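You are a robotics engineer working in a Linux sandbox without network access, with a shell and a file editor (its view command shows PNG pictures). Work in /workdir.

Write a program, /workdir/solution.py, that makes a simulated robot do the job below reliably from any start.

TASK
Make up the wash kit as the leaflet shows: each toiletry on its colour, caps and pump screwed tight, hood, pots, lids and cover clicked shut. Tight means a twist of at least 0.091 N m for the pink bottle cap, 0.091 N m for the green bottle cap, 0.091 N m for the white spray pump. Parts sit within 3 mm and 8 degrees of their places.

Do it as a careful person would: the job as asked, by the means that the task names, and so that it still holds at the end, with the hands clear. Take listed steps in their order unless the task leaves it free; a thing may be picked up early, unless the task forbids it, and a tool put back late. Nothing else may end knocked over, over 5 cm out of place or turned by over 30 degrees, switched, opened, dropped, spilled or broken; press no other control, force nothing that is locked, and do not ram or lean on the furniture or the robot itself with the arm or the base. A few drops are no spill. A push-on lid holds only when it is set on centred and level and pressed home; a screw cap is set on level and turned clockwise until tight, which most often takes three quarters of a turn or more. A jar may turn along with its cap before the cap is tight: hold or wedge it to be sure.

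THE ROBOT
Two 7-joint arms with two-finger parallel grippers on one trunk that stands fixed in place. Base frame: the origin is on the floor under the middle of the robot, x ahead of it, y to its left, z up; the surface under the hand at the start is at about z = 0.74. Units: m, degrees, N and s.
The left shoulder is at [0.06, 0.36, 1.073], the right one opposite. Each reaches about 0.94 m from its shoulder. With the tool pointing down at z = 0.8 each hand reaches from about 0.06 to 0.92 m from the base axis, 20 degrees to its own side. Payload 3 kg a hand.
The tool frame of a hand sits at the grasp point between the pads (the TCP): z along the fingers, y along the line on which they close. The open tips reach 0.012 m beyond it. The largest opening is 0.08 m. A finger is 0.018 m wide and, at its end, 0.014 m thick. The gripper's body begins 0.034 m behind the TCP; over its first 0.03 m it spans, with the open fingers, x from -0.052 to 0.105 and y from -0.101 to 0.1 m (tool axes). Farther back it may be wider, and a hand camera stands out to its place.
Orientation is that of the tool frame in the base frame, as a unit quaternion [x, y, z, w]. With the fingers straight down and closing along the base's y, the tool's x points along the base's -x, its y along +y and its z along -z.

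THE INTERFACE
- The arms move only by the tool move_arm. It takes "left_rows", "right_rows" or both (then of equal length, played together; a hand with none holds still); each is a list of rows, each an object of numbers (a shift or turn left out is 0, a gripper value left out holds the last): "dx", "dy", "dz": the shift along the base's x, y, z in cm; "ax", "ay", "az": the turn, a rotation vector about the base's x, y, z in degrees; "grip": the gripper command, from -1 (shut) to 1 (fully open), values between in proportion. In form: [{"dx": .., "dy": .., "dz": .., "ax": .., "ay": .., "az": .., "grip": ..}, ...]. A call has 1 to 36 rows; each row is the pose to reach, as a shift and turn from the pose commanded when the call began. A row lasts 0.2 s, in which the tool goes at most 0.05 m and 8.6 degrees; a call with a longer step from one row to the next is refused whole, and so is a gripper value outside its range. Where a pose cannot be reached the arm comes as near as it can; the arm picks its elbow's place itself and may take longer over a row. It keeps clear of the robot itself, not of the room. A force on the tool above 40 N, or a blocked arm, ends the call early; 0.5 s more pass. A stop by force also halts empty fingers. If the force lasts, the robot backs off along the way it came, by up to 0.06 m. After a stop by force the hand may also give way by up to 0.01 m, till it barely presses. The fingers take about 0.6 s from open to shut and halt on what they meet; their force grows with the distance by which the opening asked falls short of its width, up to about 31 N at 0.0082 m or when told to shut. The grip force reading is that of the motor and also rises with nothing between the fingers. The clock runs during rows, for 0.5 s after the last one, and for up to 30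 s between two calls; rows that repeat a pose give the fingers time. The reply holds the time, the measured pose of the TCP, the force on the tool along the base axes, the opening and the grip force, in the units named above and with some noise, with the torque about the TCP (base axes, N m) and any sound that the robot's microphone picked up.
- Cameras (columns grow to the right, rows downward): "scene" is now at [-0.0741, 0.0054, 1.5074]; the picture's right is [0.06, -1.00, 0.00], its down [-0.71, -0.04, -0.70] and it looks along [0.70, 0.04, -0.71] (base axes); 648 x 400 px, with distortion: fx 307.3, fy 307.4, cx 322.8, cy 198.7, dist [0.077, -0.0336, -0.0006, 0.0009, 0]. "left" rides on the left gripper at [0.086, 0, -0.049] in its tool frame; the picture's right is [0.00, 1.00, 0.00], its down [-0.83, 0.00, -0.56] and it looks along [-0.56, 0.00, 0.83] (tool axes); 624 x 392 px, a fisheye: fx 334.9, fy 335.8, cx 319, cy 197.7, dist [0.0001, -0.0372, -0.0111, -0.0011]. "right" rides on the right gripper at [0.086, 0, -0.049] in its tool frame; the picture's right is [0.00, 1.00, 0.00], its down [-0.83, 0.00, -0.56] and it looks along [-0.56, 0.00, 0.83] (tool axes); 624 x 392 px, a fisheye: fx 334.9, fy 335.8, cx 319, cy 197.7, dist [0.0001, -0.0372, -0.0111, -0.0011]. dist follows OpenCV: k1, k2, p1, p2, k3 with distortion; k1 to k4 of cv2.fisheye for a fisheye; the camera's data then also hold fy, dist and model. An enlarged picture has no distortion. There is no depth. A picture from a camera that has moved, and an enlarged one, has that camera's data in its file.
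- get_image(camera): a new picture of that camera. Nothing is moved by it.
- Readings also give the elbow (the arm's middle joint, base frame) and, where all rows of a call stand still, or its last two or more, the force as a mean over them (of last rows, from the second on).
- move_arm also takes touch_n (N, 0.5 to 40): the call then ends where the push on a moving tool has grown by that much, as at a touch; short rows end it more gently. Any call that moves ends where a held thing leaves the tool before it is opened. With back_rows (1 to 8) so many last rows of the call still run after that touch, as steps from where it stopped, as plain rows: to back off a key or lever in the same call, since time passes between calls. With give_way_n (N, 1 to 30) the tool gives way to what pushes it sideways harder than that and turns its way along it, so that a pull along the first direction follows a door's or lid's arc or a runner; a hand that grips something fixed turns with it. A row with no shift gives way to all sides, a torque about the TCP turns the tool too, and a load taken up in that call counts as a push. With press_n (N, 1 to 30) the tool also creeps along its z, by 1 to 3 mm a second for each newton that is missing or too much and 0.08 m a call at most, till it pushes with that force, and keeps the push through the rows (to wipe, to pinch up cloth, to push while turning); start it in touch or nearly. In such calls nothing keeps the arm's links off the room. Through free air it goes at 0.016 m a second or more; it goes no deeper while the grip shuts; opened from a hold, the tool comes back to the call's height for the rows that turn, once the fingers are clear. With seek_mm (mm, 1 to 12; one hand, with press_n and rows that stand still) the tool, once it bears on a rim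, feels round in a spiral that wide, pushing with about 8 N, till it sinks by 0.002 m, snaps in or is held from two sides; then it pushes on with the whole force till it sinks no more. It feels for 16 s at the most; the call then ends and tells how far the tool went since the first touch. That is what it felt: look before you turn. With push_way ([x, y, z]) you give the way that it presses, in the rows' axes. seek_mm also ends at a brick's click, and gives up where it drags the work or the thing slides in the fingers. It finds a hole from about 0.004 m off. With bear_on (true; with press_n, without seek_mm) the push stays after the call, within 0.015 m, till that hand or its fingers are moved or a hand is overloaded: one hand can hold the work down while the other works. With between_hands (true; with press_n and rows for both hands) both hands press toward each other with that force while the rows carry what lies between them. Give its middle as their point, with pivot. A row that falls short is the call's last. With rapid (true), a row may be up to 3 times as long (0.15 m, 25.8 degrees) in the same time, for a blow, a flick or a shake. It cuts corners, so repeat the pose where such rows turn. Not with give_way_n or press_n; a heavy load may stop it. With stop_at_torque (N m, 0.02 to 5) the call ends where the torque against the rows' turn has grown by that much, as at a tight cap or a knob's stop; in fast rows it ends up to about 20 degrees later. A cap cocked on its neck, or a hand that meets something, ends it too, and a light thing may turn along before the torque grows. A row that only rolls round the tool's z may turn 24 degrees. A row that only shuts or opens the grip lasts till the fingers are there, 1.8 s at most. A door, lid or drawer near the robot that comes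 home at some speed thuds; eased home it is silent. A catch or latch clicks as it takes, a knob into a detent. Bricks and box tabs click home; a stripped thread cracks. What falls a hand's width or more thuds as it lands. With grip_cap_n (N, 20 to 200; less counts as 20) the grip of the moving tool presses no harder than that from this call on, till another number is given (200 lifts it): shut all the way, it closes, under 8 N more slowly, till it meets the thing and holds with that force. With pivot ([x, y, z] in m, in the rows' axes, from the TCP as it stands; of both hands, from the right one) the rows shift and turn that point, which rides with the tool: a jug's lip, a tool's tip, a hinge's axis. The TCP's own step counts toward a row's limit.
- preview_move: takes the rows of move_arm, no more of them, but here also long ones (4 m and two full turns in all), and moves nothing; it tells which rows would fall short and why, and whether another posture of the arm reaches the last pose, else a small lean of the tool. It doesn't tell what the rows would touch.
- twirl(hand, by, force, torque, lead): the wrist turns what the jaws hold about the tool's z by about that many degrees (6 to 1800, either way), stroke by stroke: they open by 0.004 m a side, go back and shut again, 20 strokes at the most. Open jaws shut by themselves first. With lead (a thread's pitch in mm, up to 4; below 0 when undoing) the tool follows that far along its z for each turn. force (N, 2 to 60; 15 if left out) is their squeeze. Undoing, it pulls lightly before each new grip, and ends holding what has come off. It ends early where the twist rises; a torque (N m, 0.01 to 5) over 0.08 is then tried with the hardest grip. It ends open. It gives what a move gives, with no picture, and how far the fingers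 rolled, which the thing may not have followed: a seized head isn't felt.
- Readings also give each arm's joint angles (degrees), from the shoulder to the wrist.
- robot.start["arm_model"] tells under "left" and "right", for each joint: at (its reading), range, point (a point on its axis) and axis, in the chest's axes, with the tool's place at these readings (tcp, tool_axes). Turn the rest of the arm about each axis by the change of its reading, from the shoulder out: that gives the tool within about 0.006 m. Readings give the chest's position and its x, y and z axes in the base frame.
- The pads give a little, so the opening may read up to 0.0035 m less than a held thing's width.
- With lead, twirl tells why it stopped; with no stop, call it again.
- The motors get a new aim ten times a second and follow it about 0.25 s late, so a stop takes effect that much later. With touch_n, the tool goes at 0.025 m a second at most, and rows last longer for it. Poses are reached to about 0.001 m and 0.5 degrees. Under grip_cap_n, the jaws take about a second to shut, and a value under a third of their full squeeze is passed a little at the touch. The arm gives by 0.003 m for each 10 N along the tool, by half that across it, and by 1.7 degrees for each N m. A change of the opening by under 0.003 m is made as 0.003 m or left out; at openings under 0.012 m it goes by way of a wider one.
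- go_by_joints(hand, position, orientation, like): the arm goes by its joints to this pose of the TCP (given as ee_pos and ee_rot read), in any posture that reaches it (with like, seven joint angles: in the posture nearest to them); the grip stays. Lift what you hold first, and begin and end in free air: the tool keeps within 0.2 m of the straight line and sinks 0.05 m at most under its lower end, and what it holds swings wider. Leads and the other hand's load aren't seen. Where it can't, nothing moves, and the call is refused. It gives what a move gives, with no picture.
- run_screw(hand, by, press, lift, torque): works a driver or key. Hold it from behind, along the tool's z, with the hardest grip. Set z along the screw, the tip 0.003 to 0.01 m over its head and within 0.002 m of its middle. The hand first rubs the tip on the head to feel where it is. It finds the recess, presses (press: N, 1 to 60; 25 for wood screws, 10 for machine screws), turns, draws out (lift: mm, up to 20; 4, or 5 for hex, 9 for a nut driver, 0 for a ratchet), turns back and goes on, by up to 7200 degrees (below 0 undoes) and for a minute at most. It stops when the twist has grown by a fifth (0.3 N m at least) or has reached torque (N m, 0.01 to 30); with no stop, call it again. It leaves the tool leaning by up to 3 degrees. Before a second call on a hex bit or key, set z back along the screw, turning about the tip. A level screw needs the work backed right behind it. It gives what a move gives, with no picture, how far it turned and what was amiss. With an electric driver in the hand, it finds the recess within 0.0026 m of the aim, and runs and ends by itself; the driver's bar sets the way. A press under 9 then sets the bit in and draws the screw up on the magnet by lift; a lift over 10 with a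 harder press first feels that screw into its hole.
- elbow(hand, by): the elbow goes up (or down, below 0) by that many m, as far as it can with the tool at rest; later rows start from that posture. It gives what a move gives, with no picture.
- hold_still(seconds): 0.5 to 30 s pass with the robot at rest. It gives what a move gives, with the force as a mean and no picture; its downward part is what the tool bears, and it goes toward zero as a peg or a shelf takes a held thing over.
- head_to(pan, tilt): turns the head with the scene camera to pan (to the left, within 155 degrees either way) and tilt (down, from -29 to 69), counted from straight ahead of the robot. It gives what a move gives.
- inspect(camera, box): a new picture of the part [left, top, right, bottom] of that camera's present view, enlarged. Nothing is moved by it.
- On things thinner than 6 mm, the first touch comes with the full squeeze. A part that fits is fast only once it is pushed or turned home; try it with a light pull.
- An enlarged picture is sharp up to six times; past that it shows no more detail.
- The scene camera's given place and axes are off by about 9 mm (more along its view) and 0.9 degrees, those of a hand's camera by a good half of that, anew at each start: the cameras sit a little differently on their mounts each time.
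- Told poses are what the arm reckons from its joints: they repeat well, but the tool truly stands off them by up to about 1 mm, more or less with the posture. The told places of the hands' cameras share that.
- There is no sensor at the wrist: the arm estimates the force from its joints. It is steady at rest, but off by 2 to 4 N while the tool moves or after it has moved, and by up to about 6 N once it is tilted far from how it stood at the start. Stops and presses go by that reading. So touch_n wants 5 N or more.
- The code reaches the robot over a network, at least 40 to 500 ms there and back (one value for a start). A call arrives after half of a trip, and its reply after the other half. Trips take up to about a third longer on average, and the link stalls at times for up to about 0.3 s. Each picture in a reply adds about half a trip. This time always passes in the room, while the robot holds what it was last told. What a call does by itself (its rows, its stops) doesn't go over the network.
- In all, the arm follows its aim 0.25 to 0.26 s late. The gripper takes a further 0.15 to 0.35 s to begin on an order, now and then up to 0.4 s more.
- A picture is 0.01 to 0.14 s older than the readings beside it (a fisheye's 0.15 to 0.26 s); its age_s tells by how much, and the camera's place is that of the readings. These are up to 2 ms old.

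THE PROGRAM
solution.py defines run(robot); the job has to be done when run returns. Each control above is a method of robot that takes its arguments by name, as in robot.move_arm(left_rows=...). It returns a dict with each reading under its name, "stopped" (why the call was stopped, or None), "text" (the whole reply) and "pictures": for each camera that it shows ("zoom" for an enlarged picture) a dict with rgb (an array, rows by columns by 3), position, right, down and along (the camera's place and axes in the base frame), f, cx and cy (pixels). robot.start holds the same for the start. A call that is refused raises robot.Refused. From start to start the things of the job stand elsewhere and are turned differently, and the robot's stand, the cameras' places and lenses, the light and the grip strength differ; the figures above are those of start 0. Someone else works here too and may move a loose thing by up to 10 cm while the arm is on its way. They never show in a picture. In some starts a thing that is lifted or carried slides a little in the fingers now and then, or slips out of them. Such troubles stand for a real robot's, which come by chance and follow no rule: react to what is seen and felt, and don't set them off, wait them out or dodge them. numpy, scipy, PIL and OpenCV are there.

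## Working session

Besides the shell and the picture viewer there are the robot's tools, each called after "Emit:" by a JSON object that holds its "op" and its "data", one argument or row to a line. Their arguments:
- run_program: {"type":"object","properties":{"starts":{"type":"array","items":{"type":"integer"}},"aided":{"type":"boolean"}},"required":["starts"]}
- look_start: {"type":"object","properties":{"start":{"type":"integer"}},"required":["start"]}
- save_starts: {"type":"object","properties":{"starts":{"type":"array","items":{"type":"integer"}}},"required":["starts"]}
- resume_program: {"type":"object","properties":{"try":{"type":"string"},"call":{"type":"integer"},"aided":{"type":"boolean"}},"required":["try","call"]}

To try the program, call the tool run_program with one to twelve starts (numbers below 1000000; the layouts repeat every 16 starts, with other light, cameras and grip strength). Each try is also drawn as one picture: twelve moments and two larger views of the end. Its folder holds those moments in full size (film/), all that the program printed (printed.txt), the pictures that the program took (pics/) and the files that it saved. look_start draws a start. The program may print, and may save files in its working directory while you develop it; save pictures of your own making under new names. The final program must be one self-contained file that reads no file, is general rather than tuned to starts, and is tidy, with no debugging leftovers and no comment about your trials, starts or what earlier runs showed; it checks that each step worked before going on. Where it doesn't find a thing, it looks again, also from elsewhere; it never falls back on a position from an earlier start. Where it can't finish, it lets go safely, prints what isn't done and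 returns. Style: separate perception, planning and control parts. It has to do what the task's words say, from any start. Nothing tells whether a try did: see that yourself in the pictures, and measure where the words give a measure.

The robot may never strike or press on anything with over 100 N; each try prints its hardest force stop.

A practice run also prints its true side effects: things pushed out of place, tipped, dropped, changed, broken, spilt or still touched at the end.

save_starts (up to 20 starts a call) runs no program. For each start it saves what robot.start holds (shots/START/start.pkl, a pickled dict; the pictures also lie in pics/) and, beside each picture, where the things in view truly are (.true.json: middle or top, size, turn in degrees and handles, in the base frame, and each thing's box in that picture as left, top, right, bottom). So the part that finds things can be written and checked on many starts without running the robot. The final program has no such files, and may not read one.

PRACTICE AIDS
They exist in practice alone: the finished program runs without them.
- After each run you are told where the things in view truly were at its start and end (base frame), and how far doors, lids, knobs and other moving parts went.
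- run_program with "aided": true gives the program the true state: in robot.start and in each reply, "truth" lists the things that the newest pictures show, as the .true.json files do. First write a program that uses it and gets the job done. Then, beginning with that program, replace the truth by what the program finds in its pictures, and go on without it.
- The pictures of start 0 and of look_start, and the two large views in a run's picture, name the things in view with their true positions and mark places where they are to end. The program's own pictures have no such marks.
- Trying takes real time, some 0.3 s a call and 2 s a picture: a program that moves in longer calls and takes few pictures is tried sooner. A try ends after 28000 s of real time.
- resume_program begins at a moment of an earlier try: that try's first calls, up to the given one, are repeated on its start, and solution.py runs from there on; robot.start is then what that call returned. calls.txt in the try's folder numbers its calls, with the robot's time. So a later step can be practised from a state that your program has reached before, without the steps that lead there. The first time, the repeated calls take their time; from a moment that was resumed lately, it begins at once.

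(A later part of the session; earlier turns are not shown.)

```bash
cd /workdir; sed -n 381,720p src/3_planning.py
```

```text
        room, option["spin"] = best_spin(reach, obstacles, raised(spot, way.hold.drop), 0, lean @ way.grasp,
                                         way.hold.width + way.hold.release, pose @ way.grasp)
        put = spot @ upright(yaw=option["spin"]) @ lean @ way.grasp
        return room if room < np.inf and reach.passes(pose @ way.grasp, put) else np.inf

    fall, table, options = FALLS[shape], Obstacles(np.zeros((0, 3)), obstacles.table), []
    obstacles = obstacles.near(pose[:3, 3], 600)
    tilts, slack = ((0,), fall.steady) if tilt_of(pose) < 125 else ((fall.tilts[0], -fall.tilts[0]), 16)
    for least, side, way in fallen_grasps(reach, obstacles, shape, pose):
        for tilt, left in itertools.product(tilts, (0, 0.5, -0.5, 1, -1) if slack else (0,)):
            lean = resting(shape, turn("zy", (-side, tilt + left * slack)))
            tool = spots[0] @ lean @ way.grasp
            drop = max(0, 0.4 * fall.drop - table.hand_gap(tool @ upright(z=TIP - FINGER[0, 5]), 0))
            if drop < fall.drop and tool[2, 2] < -0.3:
                dropping = replace(way, hold=replace(way.hold, drop=drop))
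                options += [(least + 3 * abs(left) + 4 * drop / fall.drop + k, dict(way=dropping, lean=lean, spot=spot))
                            for k, spot in enumerate(spots)]
    best = cheapest(sorted(options, key=lambda option: option[0])[:300], cost, 6)
    return [(option["way"], option["spot"] @ upright(yaw=option["spin"]) @ option["lean"]) for _, option in best]


def plan_laying(reach, obstacles, shape, pose, spots, seats):
    """Ways to move a fallen thing, as it lies, to one of some spots from which it can be righted at one of some seats."""
    tilt, grasps = min(FALLS[shape].tilts, key=lambda tilt: abs(tilt - tilt_of(pose))), fallen_grasps(reach, obstacles, shape, pose)
    for spot, yaw in itertools.product(spots if grasps else [], (90, 135, 45, 180, -90, 0)):
        frame, near = upright(*spot[:3, 3], yaw * reach.sign), obstacles.near(spot[:3, 3], 330)
        goals = [(way, frame @ resting(shape, turn("zy", (flip - side, tilt)))) for _, side, way in grasps[:150] for flip in (0, 180)]
        ways = cheapest([(k / 30 + 4 * tilt_of(DOWN @ (goal @ way.grasp)[:3, :3]) / 45, (way, goal)) for k, (way, goal) in enumerate(goals)
                         if (goal @ way.grasp)[2, 2] < -0.5],
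                        lambda option: taking_cost(reach, near, option[1] @ option[0].grasp, option[0].hold.width + option[0].hold.release))
        for _, (way, goal) in ways:
            if ((offset(goal, pose) > 25 or goal[:3, 2] @ pose[:3, 2] < 0.95) and Obstacles(near.points, -np.inf).gap(goal, shape.box) > 8
                    and reach.passes(pose @ way.grasp, goal @ way.grasp) and plan_righting(reach, obstacles, shape, goal, seats)):
                yield way, goal


def pinched(points):
    """The middle and width of what the fingers would close on, of points in the tool's frame; None if it would slip out."""
    inside, around = (points[(abs(points[:, 0]) < FINGER_HALF + more) & (points[:, 2] < TIP + more)] for more in (-1.2, 0.8))
    if not len(inside) or np.ptp(around[:, 1]) > min(np.ptp(inside[:, 1]) + 0.4, 62):
        return None
    low, high = inside[:, 1].min(), inside[:, 1].max()
    first, second = (inside[abs(inside[:, 1] - side) < 0.5][:, ::2] for side in (low, high))
    apart = np.maximum(first.min(axis=0), second.min(axis=0)) - np.minimum(first.max(axis=0), second.max(axis=0))
    return ((low + high) / 2, high - low) if apart.max() < 0.2 * (high - low) else None


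def plan_lifting(reach, obstacles, shape, pose, spots):
    """Ways to pinch whatever stands out of a thing that is hemmed in, and to lay it down at one of some spots."""
    def cost(way):
        tool = pose @ way.grasp
        if box_gaps(apply(inverse(way.grasp), shape.points[::5]), BODY).min() < 1.5:
            return np.inf
        return taking_cost(reach, near, tool, way.hold.width + way.hold.play)

    points, middle = apply(pose, surface(shape.pieces + shape.others, 1.3)), apply(pose, shape.middle)
    near, options = obstacles.near(middle, 330), []
    square = [np.degrees(np.arctan2(y, x)) + k for x, y, z in pose[:3, :3].T if abs(z) < 0.9 for k in range(0, 360, 90)]
    shifts = [along for along in (0, 8, -8, 18, -18, 30, -30, 50, -50) if abs(along) < shape.radius]
    for heading, along in itertools.product(square + list(range(0, 360, 15)), shifts):
        way = turn("z", heading)[:, 0]
        strip = points[abs((points - middle) @ way - along) < 24]
        top = strip[abs((strip - middle) @ way - along) < 6, 2].max(initial=0)
        for pitch, depth in itertools.product((0, 15, -15, 30, -30), (2.3, 3, 4.5, 7, 11, 16, 22)):
            tool = fingertips_at(np.r_[(middle + along * way)[:2], top - depth], heading, pitch)
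            pinch = pinched(apply(inverse(tool), strip))
            for play in (12, 5) if pinch and pinch[1] > FALLS[shape].narrowest else ():
                hold = Hold(pinch[1], (), play=play, squeeze=4.5, grope=GROPE * (depth < 5))
                options.append((20 / depth + abs(pitch) / 15 + abs(along) / 15 + 12 / play, Transfer(hold, inverse(pose) @ tool @ upright(y=pinch[0]), (0, 0))))
    lean = resting(shape, pose[:3, :3])
    for (_, way), spot in itertools.product(cheapest(options, cost, 6), spots):
        place = upright(*spot[:2, 3], obstacles.table)
        way.hold.drop = max(0, 2 - Obstacles(np.zeros((0, 3)), obstacles.table).hand_gap(place @ lean @ way.grasp @ upright(z=TIP - FINGER[0, 5]), 0))
        room, spin = best_spin(reach, obstacles.near(place[:3, 3], 330), raised(place, way.hold.drop), 0, lean @ way.grasp,
                               way.hold.width + way.hold.release, pose @ way.grasp)
        goal = place @ upright(yaw=spin) @ lean
        if room < np.inf and offset(goal, pose) > 25 and Obstacles(obstacles.points, -np.inf).gap(goal, shape.box) > 8:
            yield way, goal


def edge_grasps(reach, obstacles, shape, pose):
    """Ways, each after its cost, to pinch a divider that lies flat by its edges, towards one end."""
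    obstacles, half_length = obstacles.near(pose[:3, 3], 380), shape.box[0, 1]
    for face, end, inset, heading, pitch, play in itertools.product((90, -90), (1, -1), (10, 20, 28), (0, 180), (0, 12, -12), (14, 6)):
        grasp = make_pose((end * (half_length - inset), 0, shape.middle[2]), turn("x", face)) @ fingertips_at(np.array([0, 0, -1.6]), heading, pitch)
        if (pose @ grasp)[2, 2] < -0.5:
            cost = taking_cost(reach, obstacles, raised(pose @ grasp, 2), shape.height + play) + abs(pitch) / 4 + (14 - play) / 3
            if cost < np.inf:
                yield cost, Transfer(Hold(shape.height, (), play=play, squeeze=8, release=16, grope=GROPE), grasp, (0, 0))


def plan_handover(giver, taker, obstacles, shape, pose):
    """Ways for one hand to pinch a flat divider and to hold it out so that the other can take it by its faces:
    (the giver's transfer, the pose in which the hands meet, the taker's transfer), best first."""
    def cost(option):
        pinch, _, way = option
        hand = Obstacles(apply(pinch.grasp, np.vstack([BODY_POINTS, finger_points(shape.height + 16, 5)])), -np.inf)
        return room_cost(hand.hand_gap(way.grasp, way.hold.width + way.hold.play, APPROACH, 14), 14, 6)

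    takes = [(abs(pitch) / 15 + abs(x) / 25, Transfer(HOLDS[shape][0], fingertips_at(np.array([x, 0, 8]), heading, pitch), (0, 0)))
             for x, heading, pitch in itertools.product((0, 25, -25, 40, -40), (0, 180), (0, 15, -15))]
    options = []
    for (least, pinch), yaw, lean in itertools.product(edge_grasps(giver, obstacles, shape, pose), (0, 20, -20, 180, 160, 200), (45, -45)):
        meeting = upright(*MEETING, yaw) @ make_pose(rotation=turn("x", lean))
        if meeting[1, 2] * taker.sign > 0 and (meeting @ pinch.grasp)[2, 2] < -0.5:
            least += giver.cost(meeting @ pinch.grasp) + abs(wrap(yaw, 180)) / 40
            options += [(least + more + taker.cost(meeting @ way.grasp), (pinch, meeting, way)) for more, way in takes
                        if way.grasp[0, 3] * pinch.grasp[0, 3] <= 0]
    return [option for _, option in cheapest(options, cost, 12)]


def setting_down(reach, obstacles, spots, way, like):
    """The poses, at some spots, in which a divider that is held can be stood on the table."""
    for spot in spots:
        cost, spin = best_spin(reach, obstacles.near(spot[:3, 3], 330), spot, 180, way.grasp, way.hold.width + way.hold.play, like)
        if cost < 8:
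            yield spot @ upright(yaw=spin)


def way_in(shape, goal, entry):
    """The poses through which a thing goes down to a seat. A divider enters one end first, and is leaned on that end."""
    if shape not in DIVIDERS or not entry:
        return [raised(goal, entry + 3)]
    steps = ((-1.7, -5, -16), (-1.7, 5, -6), (0.7, 5.5, -5), (1, 6.5, 6.5), (0.3, 9, 9))
    return [goal @ twist((shift, 0, entry - (first + last) / 2, 0, np.degrees((first - last) / 2 / shape.box[0, 1]), 0))
            for shift, first, last in steps]


def plan_push(reach, obstacles, top, opening):
    """The tool's poses, best first, at which its fingertips bear on a point."""
    options = []
    for heading, pitch in itertools.product(range(0, 360, 15), (0, 15, -15, 25, -25, 35, -35, 45, -45)):
        axes = attitude(heading, pitch)
        tool = make_pose(top - axes @ (FINGER_HALF * np.sign(pitch), 0, TIP), axes)
        options.append((reach.cost(tool) + abs(pitch) / 15 + abs(wrap(heading - reach.bearing(top))) / 200, tool))
    obstacles = obstacles.near(top, 330)
    return [tool for _, tool in cheapest(options, lambda tool: room_cost(obstacles.hand_gap(tool, opening, (-3, 12, 25, 40, 60))), 8)]


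BEARINGS = np.array([np.cos(np.radians(np.arange(0, 360, 2))), np.sin(np.radians(np.arange(0, 360, 2)))])
TABLE_TOP = (rectangle(0, 200, 590, (730, 0))[:, :2] @ BEARINGS).max(axis=0)
HAND_ROOM = 80.0


def footprint(shape, *poses):
    """How far a thing, swept through poses, reaches along each bearing."""
    return np.max([(apply(pose, shape.points)[:, :2] @ BEARINGS).max(axis=0) for pose in poses], axis=0)


def floor_gap(first, second):
    """The distance between footprints; below 0 where they overlap."""
    return (-first - np.roll(second, BEARINGS.shape[1] // 2, axis=-1)).max(axis=-1)


def free_spots(reach, shape, pose, footprints, most=10):
    """Poses on the table, well apart, at which a thing stands clear of all others; those that are near and roomy come first."""
    grid = np.array(list(itertools.product(range(550, 860, 10), reach.sign * np.arange(-160, 560, 10))), float)
    shifts, stretch = grid - pose[:2, 3], np.maximum(np.linalg.norm(grid - reach.shoulder[:2], axis=1) - 700, 0)
    prints = footprint(shape, pose) + shifts @ BEARINGS
    gaps = np.min([floor_gap(prints, other) for other in footprints], axis=0) * ((prints - TABLE_TOP).max(axis=1) < 0)
    costs = np.linalg.norm(shifts, axis=1) - 3 * np.minimum(gaps, 80) + 4 * stretch
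    chosen = []
    for k in np.argsort(costs):
        if len(chosen) < most and gaps[k] > 12 and stretch[k] < 90 and all(np.linalg.norm(shifts[k] - other) > 35 for other in chosen):
            chosen.append(shifts[k])
    return [upright(*shift) @ pose for shift in chosen]


def plan_drawing(reach, obstacles, shape, pose, footprints):
    """Ways to draw a thing out into the open with the fingertips on its top: the tool's first and last pose, best first."""
    points, own = apply(pose, shape.points), footprint(shape, pose)
    waist = apply(pose, (0, 0, 61) if shape is PUMP else shape.middle)
    top = points[np.argmax(points[:, 2] - 0.5 * np.linalg.norm(points[:, :2] - waist[:2], axis=1))]
    tools = plan_push(reach, obstacles, top, 0)
    for spot in free_spots(reach, shape, pose, footprints, 40):
        shift = upright(*(spot - pose)[:2, 3] * 60 / max(offset(spot, pose), 60))
        swept = footprint(shape, pose, shift @ pose)
        if offset(spot, pose) > 25 and all(floor_gap(swept, other) > min(floor_gap(own, other), 5) - 2 for other in footprints):
            for tool in tools:
                if min(obstacles.hand_gap(way, 0) for way in reach.between(tool, shift @ tool, (0.3, 0.6, 1))) > 1:
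                    yield tool, shift @ tool


def rack_goal(reach, rack, leaflet):
    """Where the rack has to be drawn for the long divider, its farthest, to be in reach and clear of the leaflet."""
    for pull in range(0, 150, 5):
        goal = rack @ upright(y=-pull)
        tool = goal @ fingertips_at(apply(BOARDS["rack"]["long divider"], (0, 0, 8)), 0, 0)
        if reach.posture(tool)[0] < 706 and leaflet.hand_gap(tool, 20) > 7:
            break
    return goal


def case_goal(reaches, case, fixed, loose, reserved):
    """A pose near the case's own at which both hands reach all of it, with few things in the way."""
    def strain(pose):
        spans = [reach.posture(fingertips_at(apply(pose, (*CELLS[cell], 70)), 0, 0))[0]
                 for reach, cell in zip(reaches, ("blue", "pink"))]
        return sum(12 * ramp(span, 675, 715) ** 2 + 100 * (span > 708) for span in spans) + (wrap(yaw_of(pose) + 90) / 15) ** 2

    def hindrance(pose):
        swept = footprint(CASE, case, pose)
        if min(floor_gap(footprint(CASE, pose), other) for other in fixed + [reserved]) < 12:
            return np.inf
        return (sum(np.inf for other in fixed if floor_gap(swept, other) < 3)
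                + sum(2 for other in loose if floor_gap(swept, other) < 8))

    options = [(strain(case) - 2, case)]
    for x, y, yaw in itertools.product(range(630, 720, 10), range(-45, 46, 15), range(-104, -75, 7)):
        pose = upright(x, y, case[2, 3], yaw)
        options.append((strain(pose) + offset(pose, case) / 60 + abs(wrap(yaw - yaw_of(case))) / 40, pose))
    best = cheapest(options, hindrance)
    return best[0][1] if best else case


def levelled(shape, pose):
    """The pose of a lying thing, rolled about its length so that two of its sides are level, if that is a small change."""
    if shape in DIVIDERS:
        roll = wrap(np.degrees(np.arctan2(pose[2, 2], pose[2, 1])), 180)
        return pose @ twist((*shape.middle, roll, 0, 0)) @ upright(*-shape.middle) if abs(roll) < 9 else pose
    roll = wrap(np.degrees(np.arctan2(pose[2, 1], pose[2, 0])), 90)
    return pose @ upright(yaw=roll) if abs(pose[2, 2]) < 0.99 and (abs(roll) < 14 or not shape.period) else pose


FALLEN = "fallen"  # the base of a part that lies anyhow


class World:
    """Where the things are, and which sits on which."""

    def __init__(self):
        self.poses, self.bases, self.scenery = {}, {}, np.zeros((0, 3))

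    def is_packed(self, name):
        return name in FITTINGS and self.bases.get(name) == FITTINGS[name].base

    def has_fallen(self, name):
        return self.bases.get(name) == FALLEN

    def is_lying(self, name):
        return self.has_fallen(name) and tilt_of(self.poses[name]) > (25 if SHAPES[name] in DIVIDERS else 12)

    def loose(self):
        """The parts that stand on the table by themselves."""
        return [name for name in FITTINGS if not self.bases.get(name)]

    def free_standing(self):
        """The things that can be moved by themselves; a board shows by a part on it."""
        return ["case", *self.loose(), *(part for board in BOARDS for part in self.riders(board)[-1:])]

    def foot(self, name):
        """The lowest part of the stack that a part belongs to."""
        return self.foot(self.bases[name]) if self.bases.get(name) in FITTINGS else name

    def riders(self, name):
        return [rider for part, base in self.bases.items() if base == name for rider in (part, *self.riders(part))]

    def stack(self, name):
        return [self.foot(name), *self.riders(self.foot(name))]

    def put(self, name, pose):
        """Moves a thing, with all that is fixed to it or sits on it. The soap does not turn its holder with it."""
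        if name == "soap" and self.is_packed(name):
            pose = upright(*pose[:3, 3], yaw_of(self.poses[name]))
        change = pose @ inverse(self.poses.setdefault(name, pose))
        for part in self.stack(name):
            self.poses[part] = righted(change @ self.poses[part])

    def height(self, name):
        """How far above the table a thing stands."""
        if self.is_packed(name):
            return self.height(self.bases[name]) + FITTINGS[name].seat[2, 3]
        return BOARDS[self.bases[name]][name][2, 3] if self.bases.get(name) in BOARDS else 0.0

    def standing(self, name, table):
        pose = self.poses[name]
        return upright(*pose[:2, 3], table + self.height(name), yaw_of(pose))

    def seat(self, name):
        """Where a part belongs, as its base stands now."""
        base = FITTINGS[name].base
        yaw = yaw_of(self.poses[base if SHAPES[base].period else "case"])
        if base != "case" and SHAPES[base].period:
            yaw = yaw_of(self.poses["case"]) + wrap(yaw - yaw_of(self.poses["case"]), SHAPES[base].period)
        return upright(*self.poses[base][:3, 3], yaw) @ FITTINGS[name].seat

    def aim(self, name):
        """Where a part is let down. The soap lid has to pass its cell's rim too, so it goes halfway to that cell's middle."""
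        seat = self.seat(name)
        if name != "soap lid":
            return seat
        cell = self.seat("soap holder")
        return upright(*(seat + cell)[:2, 3] / 2, seat[2, 3], yaw_of(seat + cell))

    def is_seat(self, name, pose):
        """Whether a part that is seen in a pose is in its place, if not yet fastened."""
        fitting, shape = FITTINGS[name], SHAPES[name]
        if tilt_of(pose) > 12 or fitting.base != "case" and not self.is_packed(fitting.base):
            return False
        error = inverse(self.seat(name)) @ pose
        if shape in DIVIDERS:
            return abs(apply(error, np.outer(shape.box[0, :2], (1, 0, 0)))[:, 1:]).max() < 2.8
        askew = wrap(yaw_of(error), shape.period) if shape.period and shape is not TUBE else 0
        return np.linalg.norm(error[:2, 3]) < 6 and abs(askew) < 12 and error[2, 3] < fitting.rest + 6

    def is_askew_on_seat(self, name):
        middle = upright(*SHAPES[name].middle)
        return tilt_of(self.poses[name]) < 45 and distance(self.poses[name] @ middle, self.seat(name) @ middle) < 22

    def place_of(self, name, pose, table):
        """The pose and base that go with a part that is seen after a fall."""
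        fitting, shape = FITTINGS[name], SHAPES[name]
        if self.is_seat(name, pose):
            return (righted(pose) if fitting.base == "case" and not fitting.rest else self.seat(name)), fitting.base
        if tilt_of(pose) < 6 and pose[2, 3] - table < 2.5:
            return righted(pose, shape.middle[2]) @ upright(yaw=180 * (shape is TUBE and yaw_of(pose) > 0)), None
        return levelled(shape, pose), FALLEN

    def gap_to_case(self, name):
        return floor_gap(footprint(SHAPES[name], self.poses[name]), footprint(CASE, self.poses["case"]))

    def is_taken(self, place, *without):
        """Whether a place lies within a part."""
        return any(box_gaps(apply(inverse(self.poses[name]), place[None]), SHAPES[name].box)[0] < 0
                   for name in FITTINGS if name in self.poses and name not in without)

    def cloud(self, *without):
        return np.vstack([self.scenery] + [apply(pose, SHAPES[name].points) for name, pose in self.poses.items() if name not in without])

    def footprints(self, *without):
        return {name: footprint(SHAPES[name], pose) for name, pose in self.poses.items() if name not in without}
```

```bash
cd /workdir; sed -n 1,400p src/4_control.py
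```

```text
# ======================================================================================
# Control
# ======================================================================================

DEAD_BAND = np.array([0.65, 0.65, 0.65, 0.3, 0.3, 0.3])
GIVE, DRIFT = 0.62, 0.11  # mm for each newton of downward push: upward, and away from the shoulder


@dataclass
class Grasp:
    """What a hand holds. taken, pose: the thing in the tool's frame, at first and now; source: where it stood."""
    name: str
    hold: Hold
    source: np.ndarray
    width: float
    taken: np.ndarray
    pose: np.ndarray
    first_look: np.ndarray = None


class Arm:
    """One arm with its gripper and camera. centre: where along the tool's y the fingers truly meet."""

    def __init__(self, robot, side):
        self.robot, self.side = robot, side
        self.reach = Reach(1 if side == "left" else -1)
        self.grasp, self.clicked = None, False
        self.read(robot.start)
        self.camera = Camera(robot.start["pictures"][side], self.pose)
        self.aim, self.table, self.centres = self.pose, NOMINAL_TABLE, []

    @property
    def centre(self):
        return float(np.median(self.centres or [0]))

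    def centred(self, grasp):
        return grasp @ upright(y=-self.centre)

    def ask(self, control, **arguments):
        try:
            return getattr(self.robot, control)(**arguments)
        except self.robot.Refused as refusal:
            raise Trouble(f"the robot refused: {refusal}") from refusal

    def read(self, reply):
        def value(name):
            return np.array(reply[f"{self.side}_{name}"], float)

        self.pose = make_pose(1000 * value("ee_pos"), Rotation.from_quat(value("ee_rot")).as_matrix())
        self.width, self.squeeze = 1000 * float(value("gripper_width")), float(value("gripper_force"))
        self.force, self.reply, self.stopped = value("wrist_force"), reply, reply["stopped"]
        self.clicked |= any(sound in reply["text"] for sound in ("click", "snap"))

    def reckon(self, aim):
        """Keeps track of the commanded pose, which the arm follows within a dead band."""
        gap = 0.9 * np.clip(np.r_[(aim - self.pose)[:3, 3], turn_between(self.pose, aim)], -DEAD_BAND, DEAD_BAND)
        self.aim = make_pose(self.pose[:3, 3] + gap[:3], twist(gap)[:3, :3] @ self.pose[:3, :3])

    def rows(self, poses):
        """Poses as shifts and turns from the commanded one. A turn counts on past half a circle."""
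        rows, last = [], np.zeros(3)
        for pose in poses:
            turned = turn_between(self.aim, pose)
            last = turned * (1 - 360 / np.linalg.norm(turned)) if np.linalg.norm(turned - last) > 180 else turned
            rows.append(dict(zip(("dx", "dy", "dz", "ax", "ay", "az"), map(float, (*(pose - self.aim)[:3, 3] / 10, *last)))))
        return rows

    def play(self, poses, opening=None, wait=0, **options):
        rows = self.rows(poses)
        if opening is not None:
            rows[wait]["grip"] = float(np.clip(opening / 40 - 1, -1, 1))
        self.read(self.ask("move_arm", **{f"{self.side}_rows": rows}, **options))
        self.reckon(poses[-1])
        if any("out of reach" in key for key in self.reply):
            raise Trouble(f"the {self.side} hand fell short")
        if self.grasp and opening is None and "left the tool" in str(self.stopped):
            raise Missing(self.grasp.name)

    def can_reach(self, *tools):
        """Asks the arm whether it can come down to poses, one after the other."""
        corners = [raised(tool, lift) for tool in tools for lift in (80, 0, 80)]
        poses = [pose for start, end in zip([self.aim] + corners, corners)
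                 for pose in self.reach.between(start, end, np.linspace(0, 1, 2 + int(self.reach.sweep(start, end)[1] / 60))[1:])]
        reply = self.ask("preview_move", **{f"{self.side}_rows": self.rows(poses)})
        return not any("fall short" in key for key in reply)

    def move(self, *corners, speed=200.0, opening=None):
        """Goes through poses in eased lines, in free air; a list of poses is a curve. The fingers move from the first pose on."""
        poses, wait, start = [], None, self.aim
        for corner in corners:
            line = [start] + (corner if isinstance(corner, list) else [corner])
            poses, start = poses + self.reach.paced(line, speed) + line[-1:] * bool(self.grasp), line[-1]
            wait = len(poses) if wait is None else wait
        poses.append(start)
        for first in range(0, len(poses), 36):
            self.play(poses[first:first + 36], opening if first <= wait < first + 36 else None, wait - first)
            if self.stopped:
                raise Trouble(f"the {self.side} hand was stopped: {self.stopped}")

    def settle(self, pose, within=0.35, aside=3.0):
        """Comes up to a pose afresh until the dead band leaves the tool close to it."""
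        for attempt in range(5):
            if offset(self.pose, pose) < within:
                break
            self.play([upright(*aside * turn("z", 45 + 90 * attempt)[:2, 0], 3) @ pose, pose, pose])

    def feel(self, *corners, speed=12.0, force=6.0):
        """Goes slowly through poses, or until it touches. Tells whether it touched."""
        poses = []
        for start, end in zip((self.aim,) + corners, corners):
            count = int(np.clip(np.ceil(distance(start, end) / speed * 5), 2, 36 // len(corners)))
            poses += self.reach.between(start, end, np.linspace(0, 1, count + 1)[1:])
        self.play(poses, touch_n=force)
        return bool(self.stopped)

    def grip(self, opening):
        self.play([self.aim], opening)

    def bear(self, poses, force, **options):
        """Goes through poses, whatever their height, while it pushes down."""
        inward = -DRIFT * force * turn("z", self.reach.bearing(self.pose[:3, 3]))[:2, 0]
        poses = [upright(*inward, self.aim[2, 3] - pose[2, 3]) @ pose for pose in poses]
        self.play(poses, press_n=force, push_way=[0, 0, -1], **options)
        if not self.stopped:
            self.aim = raised(poses[-1], self.pose[2, 3] - GIVE * self.force[2] - poses[-1][2, 3])

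    def ease(self, pose):
        """Takes the push off again."""
        self.bear([pose] * 6, 4)
        self.play([raised(pose, self.pose[2, 3] - pose[2, 3])])

    def look(self, points):
        """An enlarged picture that holds the points."""
        reply = self.ask("inspect", camera=self.side, box=self.camera.box_round(self.pose, points))
        return View(reply["pictures"]["zoom"], self.camera)

    def in_view(self):
        """Points on what the hand itself brings into its camera's view."""
        held = [apply(self.grasp.pose, SHAPES[self.grasp.name].points)] if self.grasp else []
        return apply(self.pose, np.vstack([finger_points(self.width)] + held))


class Crew:
    """The two arms, which take turns over the table."""

    def __init__(self, robot, world):
        self.arms = self.left, self.right = Arm(robot, "left"), Arm(robot, "right")
        self.world, self.busy = world, self.left

    def obstacles(self, arm, *without):
        return Obstacles(self.world.cloud(*without), arm.table)

    def use(self, arm):
        """Makes way for an arm by parking the other."""
        if self.busy is not arm:
            self.park(self.busy)
        self.busy = arm
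        return arm

    def arm_for(self, y):
        return self.use(self.left if y > 0 else self.right)

    def park(self, arm):
        rest = make_pose((470, 420 * arm.reach.sign, 1000), DOWN)
        if distance(arm.aim, rest) > 5:
            self.fly(arm, rest)

    def travel(self, arm, goal, opening=None, doubt=0.0):
        """Moves a hand round all that is known. doubt: how much lower than it seems its load may hang."""
        if arm.grasp:
            load = apply(upright(z=doubt) @ arm.grasp.pose, SHAPES[arm.grasp.name].points)
            arm.move(*plan_carry(arm.reach, self.obstacles(arm, arm.grasp.name), arm.aim, goal, arm.width, load), speed=120)
        else:
            arm.move(*plan_way(arm.reach, self.obstacles(arm), arm.aim, goal, max(arm.width, opening or 0)), opening=opening)

    def fly(self, arm, goal):
        """Moves to a high pose, above all that may stand on the table."""
        height = max(arm.aim[2, 3], goal[2, 3])
        arm.move(raised(arm.aim, height - arm.aim[2, 3]), raised(goal, height - goal[2, 3]), goal)


SEARCH_ORDER = ("cover", "pink bottle", "green bottle", "blue bottle", "rack", "stand", "tube", "orange pot", "purple pot",
                "pot lid", "soap holder", "soap lid", "soap", "pink cap", "green cap", "hood")
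OVERVIEWS = ((950, 280, 0, 38), (810, 290, 0, 30), (640, 370, 0, 25), (620, 130, 0, 25), (730, 0, -20, 34))  # x, y, heading, slant
FURTHER_VIEWS = ((760, 110, -70, 25), (590, 130, 70, 20), (600, 420, -70, 20), (780, 400, 50, 28))
CALIBRATION = ((70, 40, 260, 0), (20, 48, 290, 0), (0, 34, 340, 130), (0, 34, 340, -130),  # swing, slant, span, aside
               (-40, 25, 240, 0), (-85, 42, 270, 0), (-130, 25, 250, 0), (-175, 10, 260, 0))
SURE = 0.55
GRIPPED, SLIDING, STILL = (1, 1, 0.25, 0.1, 0.5, 0.3), (0.15, 0.3, 4, 0.2, 2, 0.5), (0.02,) * 6


def surroundings(points, margin):
    """The corners of an upright prism that holds the points with a margin."""
    low, high = points.min(axis=0), points.max(axis=0)
    around = np.vstack([points[:, :2] + margin * way for way in BEARINGS.T[::15]])
    around = cv2.convexHull(around.astype(np.float32))[:, 0]
    return np.vstack([np.c_[around, np.full(len(around), z)] for z in (low[2], high[2] + margin / 2)])


class Lookout:
    """Takes the hands' cameras to where they see things, and keeps the world up to date."""

    def __init__(self, crew):
        self.crew, self.world = crew, crew.world

    def overview(self, arm, x, y, heading, slant, half_width=150):
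        patch = rectangle(arm.table + 20, 150, half_width, (x, y))
        self.crew.fly(arm, plan_look(arm.reach, Obstacles(np.zeros((0, 3)), arm.table + 115), patch, heading, slant, 380))
        return arm.look(patch)

    def calibration_views(self, arm, case):
        high = Obstacles(np.zeros((0, 3)), arm.table + 115)
        corners, views = apply(case, CASE.corners), []
        for swing, slant, span, aside in CALIBRATION:
            heading = arm.reach.bearing(case[:3, 3]) + swing * arm.reach.sign
            self.crew.fly(arm, plan_look(arm.reach, high, corners + aside * attitude(heading)[:, 1], heading, slant, span))
            views.append(arm.look(surroundings(corners, 18)))
        return views

    def calibrate(self, arm, views, slack):
        """Calibrates an arm's camera on views of the case. Gives the case's pose if the views agree on it."""
        for first in (True, False):
            sightings = [(view, detect_case(view, arm.table, 15 if first else 1)) for view in views]
            sightings = [(view, s) for view, s in sightings if s and s.support > 0.75]
            if len(sightings) < 5:
                return None
            case = calibrate(arm.camera, sightings, arm.table, slack)
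            note("calibrated", arm.side, len(sightings), case, max(offset(s.pose, case) for _, s in sightings), arm.camera.mount_error[:3, 3], arm.camera.focus)
            if max(offset(s.pose, case) for _, s in sightings) > (40 if first else 4):
                return None
            arm.table = case[2, 3]
        return case

    def first_views(self, arm):
        """Views of an arm's half of the table and, after them, views all round the case that calibrate its camera."""
        sign = self.crew.use(arm).reach.sign
        for spots in (OVERVIEWS, OVERVIEWS + FURTHER_VIEWS, FURTHER_VIEWS + OVERVIEWS):
            wide = [self.overview(arm, x, y * sign, heading * sign, slant) for x, y, heading, slant in spots]
            seen = next(filter(None, (detect_case(view, arm.table, 15) for view in wide[::-1])), None)
            close = self.calibration_views(arm, seen.pose) if seen else []
            case = self.calibrate(arm, wide + close, 3)
            if case is not None:
                self.world.put("case", case)
                return wide, close
            arm.camera.mount_error, arm.camera.focus, arm.table = np.eye(4), 1.0, NOMINAL_TABLE
        raise Trouble("the case is not seen well enough")

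    def on_table(self, views, name, level):
        """The ways in which views may show a part standing on the table: (sighting, poses, bases)."""
        shape, clutter, taken = SHAPES[name], self.world.cloud("cover", name), self.world.footprints(name).values()
        places = [pose for pose in candidates(views, shape, level) if all(floor_gap(footprint(shape, pose), other) > -3 for other in taken)]
        return [(s, {name: righted(s.pose)}, {name: None}) for s in (confirm(views, shape, pose, clutter) for pose in places[:6])]

    def on_board(self, views, board, level, name):
        """The ways in which views may show a board with the parts that are still on it, and with the one named."""
        known = self.world.poses.get(board)
        slots = {part: slot for part, slot in BOARDS[board].items() if self.world.bases.get(part, board) == board or part == name}
        clutter, options = self.world.cloud("cover", board, *slots), []
        for pose in board_candidates(views, slots, level, [] if known is None else [yaw_of(known)]):
            if known is None or abs(wrap(yaw_of(pose) - yaw_of(known))) < 90 and offset(pose, known) < 130:
                sightings = {part: confirm(views, SHAPES[part], pose @ slot, clutter) for part, slot in slots.items()}
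                supports = [sighting.support for sighting in sightings.values()]
                options.append((Sighting(pose, (np.mean(supports) + min(supports)) / 2),
                                {board: pose, **{part: righted(s.pose) for part, s in sightings.items()}}, dict.fromkeys(slots, board)))
        return options

    def after_fall(self, views, name, level):
        """The ways in which views may show a part that has fallen. Its own seat has the benefit of the doubt."""
        world, shape, options = self.world, SHAPES[name], []
        guesses, clutter = [raised(world.seat(name), FITTINGS[name].rest), world.poses[name]], world.cloud("cover", name)
        seated = fit_shape(views, shape, guesses[0], standing(shape, 2, 0.3 + FITTINGS[name].rest), 3, clutter)
        note("    seated", seated.support, seated.pose)
        likely = [replace(seated, support=seated.support + 0.08)] if seated.support > 0.78 and world.is_seat(name, seated.pose) else []
        for sighting in likely + detect_fallen(views, shape, level, clutter, guesses):
            pose, base = world.place_of(name, sighting.pose, level)
            if base == FITTINGS[name].base or not world.is_taken(apply(pose, shape.middle), name):
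                options.append((sighting, {name: pose}, {name: base}))
        return options

    def adopt(self, options, least=0.6):
        """Notes the best of the ways in which a thing may show, if it is borne out, and gives its sighting."""
        options = [option for option in options if option[0].support > least]
        for option in sorted(options, key=lambda option: -option[0].merit)[:4]:
            note("    option", option[0].support, option[0].merit, option[0].pose, tilt_of(option[0].pose), list(option[2].values())[:1])
        if options:
            sighting, poses, bases = max(options, key=lambda option: option[0].merit)
            note("  identified", name := next(iter(poses)), poses[name], sighting.support, bases.get(name), name=name, pose=poses[name] @ upright(z=SHAPES[name].height / 2))
            self.world.poses |= poses
            self.world.bases |= bases
            return sighting

    def identify(self, views, name, level):
        """Looks in views for a board, or for a part: first where such a part stands, then wherever it may have fallen."""
        board = next((board for board in BOARDS if name in (board, *BOARDS[board])), None)
        options = self.on_board(views, board, level, name) if board else []
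        if name in FITTINGS and SHAPES[name] is not PUMP:
            options += self.on_table(views, name, level)
        if name in FITTINGS and name in self.world.poses and len(views) > 1:
            options += self.after_fall(views, name, level)
        return self.adopt(options)

    def examine(self, arm, name):
        """Looks closely from three sides how a part lies, and gives its sighting if it is there."""
        world, shape = self.world, SHAPES[name]
        views = [self.view_of(arm, [name], swing) for swing in (-55, 0, 55)]
        for view in views:
            note("  examine", name, view=view)
        options = self.after_fall(views, name, arm.table)
        if world.bases[name] in BOARDS or world.is_packed(name):
            kept = fit_shape(views, shape, world.standing(name, arm.table), standing(shape, 2), 3, world.cloud("cover", name))
            note("  kept", name, kept.support, kept.pose, tilt_of(kept.pose))
            if world.is_seat(name, kept.pose) if world.is_packed(name) else tilt_of(kept.pose) < 8:
                options.append((kept, {name: righted(kept.pose, shape.middle[2])}, {}))
        return self.adopt(options, SURE)

    def identify_case(self, view, level):
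        sighting = detect_case(view, level, filled=[colour for colour, name in IN_CELLS.items() if self.world.is_packed(name)])
        if sighting and sighting.support > 0.5:
            self.world.put("case", sighting.pose)
            return True

    def survey(self):
        """Finds all things, and calibrates each camera on the case and on a touch of the table."""
        wide, close = {}, {}
        for arm in self.crew.arms[::-1]:
            wide[arm], close[arm] = self.first_views(arm)
        views, level = sum(wide.values(), []), np.mean([arm.table for arm in self.crew.arms])
        self.world.scenery = leaflet_points(views, level)
        for name in [name for name in SEARCH_ORDER if not self.identify(views, name, level)]:
            self.search(name)
        for arm in self.crew.arms:
            self.touch_table(self.crew.use(arm))
            self.calibrate(arm, wide[arm] + close[arm], 0)

    def touch_table(self, arm):
        """Feels the table's height at a bare spot. If the fingers meet something else there, it looks what has been moved."""
        for _ in range(3):
            spots = free_spots(arm.reach, SOAP, upright(640, 100 * arm.reach.sign, arm.table), self.world.footprints().values())
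            tools = (tool for spot in spots for tool in plan_push(arm.reach, self.crew.obstacles(arm), spot[:3, 3] + (0, 0, 5), 0))
            tool = next(tools, None)
            if tool is None:
                return
            self.crew.travel(self.crew.use(arm), raised(tool, 115), 0)
            if not arm.feel(tool, speed=25, force=8) or arm.pose[2, 3] - tool[2, 3] < 3:
                arm.feel(raised(tool, -11), speed=8)
            level = apply(arm.pose, [(x, 0, TIP) for x in (-FINGER_HALF, FINGER_HALF)])[:, 2].min()
            note("touched", arm.side, level, arm.table, tool)
            if abs(level - arm.table) < 4:
                arm.table = level
                return
            self.look_over(arm, tool, tool)

    def search(self, name):
        """Looks for a thing round where it was last seen, then all over the table from several sides."""
        world, last = self.world, self.world.poses.get(name)
        spots = [] if last is None else [(*last[:2, 3], heading, 22) for heading in (0, 70, -70)]
        for sign in (1, -1) if last is None or last[1, 3] > 0 else (-1, 1):
            spots += [(x, y * sign, heading * sign, slant) for x, y, heading, slant in FURTHER_VIEWS + OVERVIEWS]
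        views = []
        for x, y, heading, slant in spots:
            arm = self.crew.arm_for(y or 1)
            views = [view for view in views[-2:] if view.camera is arm.camera] + [self.overview(arm, x, y, heading, slant)]
            note("  search", name, view=views[-1])
            poses, bases = dict(world.poses), dict(world.bases)
            if self.identify_case(views[-1], arm.table) if name == "case" else self.identify(views, name, arm.table):
                if last is None or name not in FITTINGS:
                    return
                found = self.examine(self.crew.arm_for(world.poses[name][1, 3]), name)
                if found and world.bases[name] not in BOARDS:
                    world.poses = poses | {name: world.poses[name]}
                if found:
                    return
                world.poses, world.bases = poses, bases
        raise Trouble(f"the {name} is nowhere to be seen")

    def look_over(self, arm, start, end):
        """Makes sure that nothing near a way has been moved, and finds whatever has."""
        world, view = self.world, self.overview(arm, *(start + end)[:2, 3] / 2, 0, 12, offset(start, end) / 2 + 110)
        hand, moved = arm.in_view(), []
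        note("  look over", view=view)
        for name in world.free_standing():
            shape, pose, clutter = SHAPES[name], world.poses[name], np.vstack([world.cloud("cover", name), hand])
            if showing([view], shape, pose, clutter, 0.9):
                note("    still", name, confirm([view], shape, pose, clutter).support)
                if confirm([view], shape, pose, clutter).support < 0.5:
                    note("  MOVED", name)
                    moved.append(name)
        for name in moved:
            self.search(name)

    def view_of(self, arm, names, swing=0.0, slant=CAMERA_SLANT):
        """A close view of things, in which the first is hidden least."""
        corners = [apply(self.world.poses[name], SHAPES[name].corners) for name in names]
        whole = np.vstack(corners)
        span = max(150, 1.1 * np.linalg.norm(np.ptp(whole, axis=0)))
        in_case = names[0] == "case" or self.world.is_packed(names[0])
        heading = swing + (yaw_of(self.world.poses["case"]) + 90 if in_case else arm.reach.bearing(whole.mean(axis=0)))
        screens = self.crew.obstacles(arm, "case", *self.world.stack(names[0]))
        self.crew.travel(arm, plan_look(arm.reach, self.crew.obstacles(arm), whole, heading, slant, span, screens, corners[0]))
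        return arm.look(surroundings(whole, 14))
```

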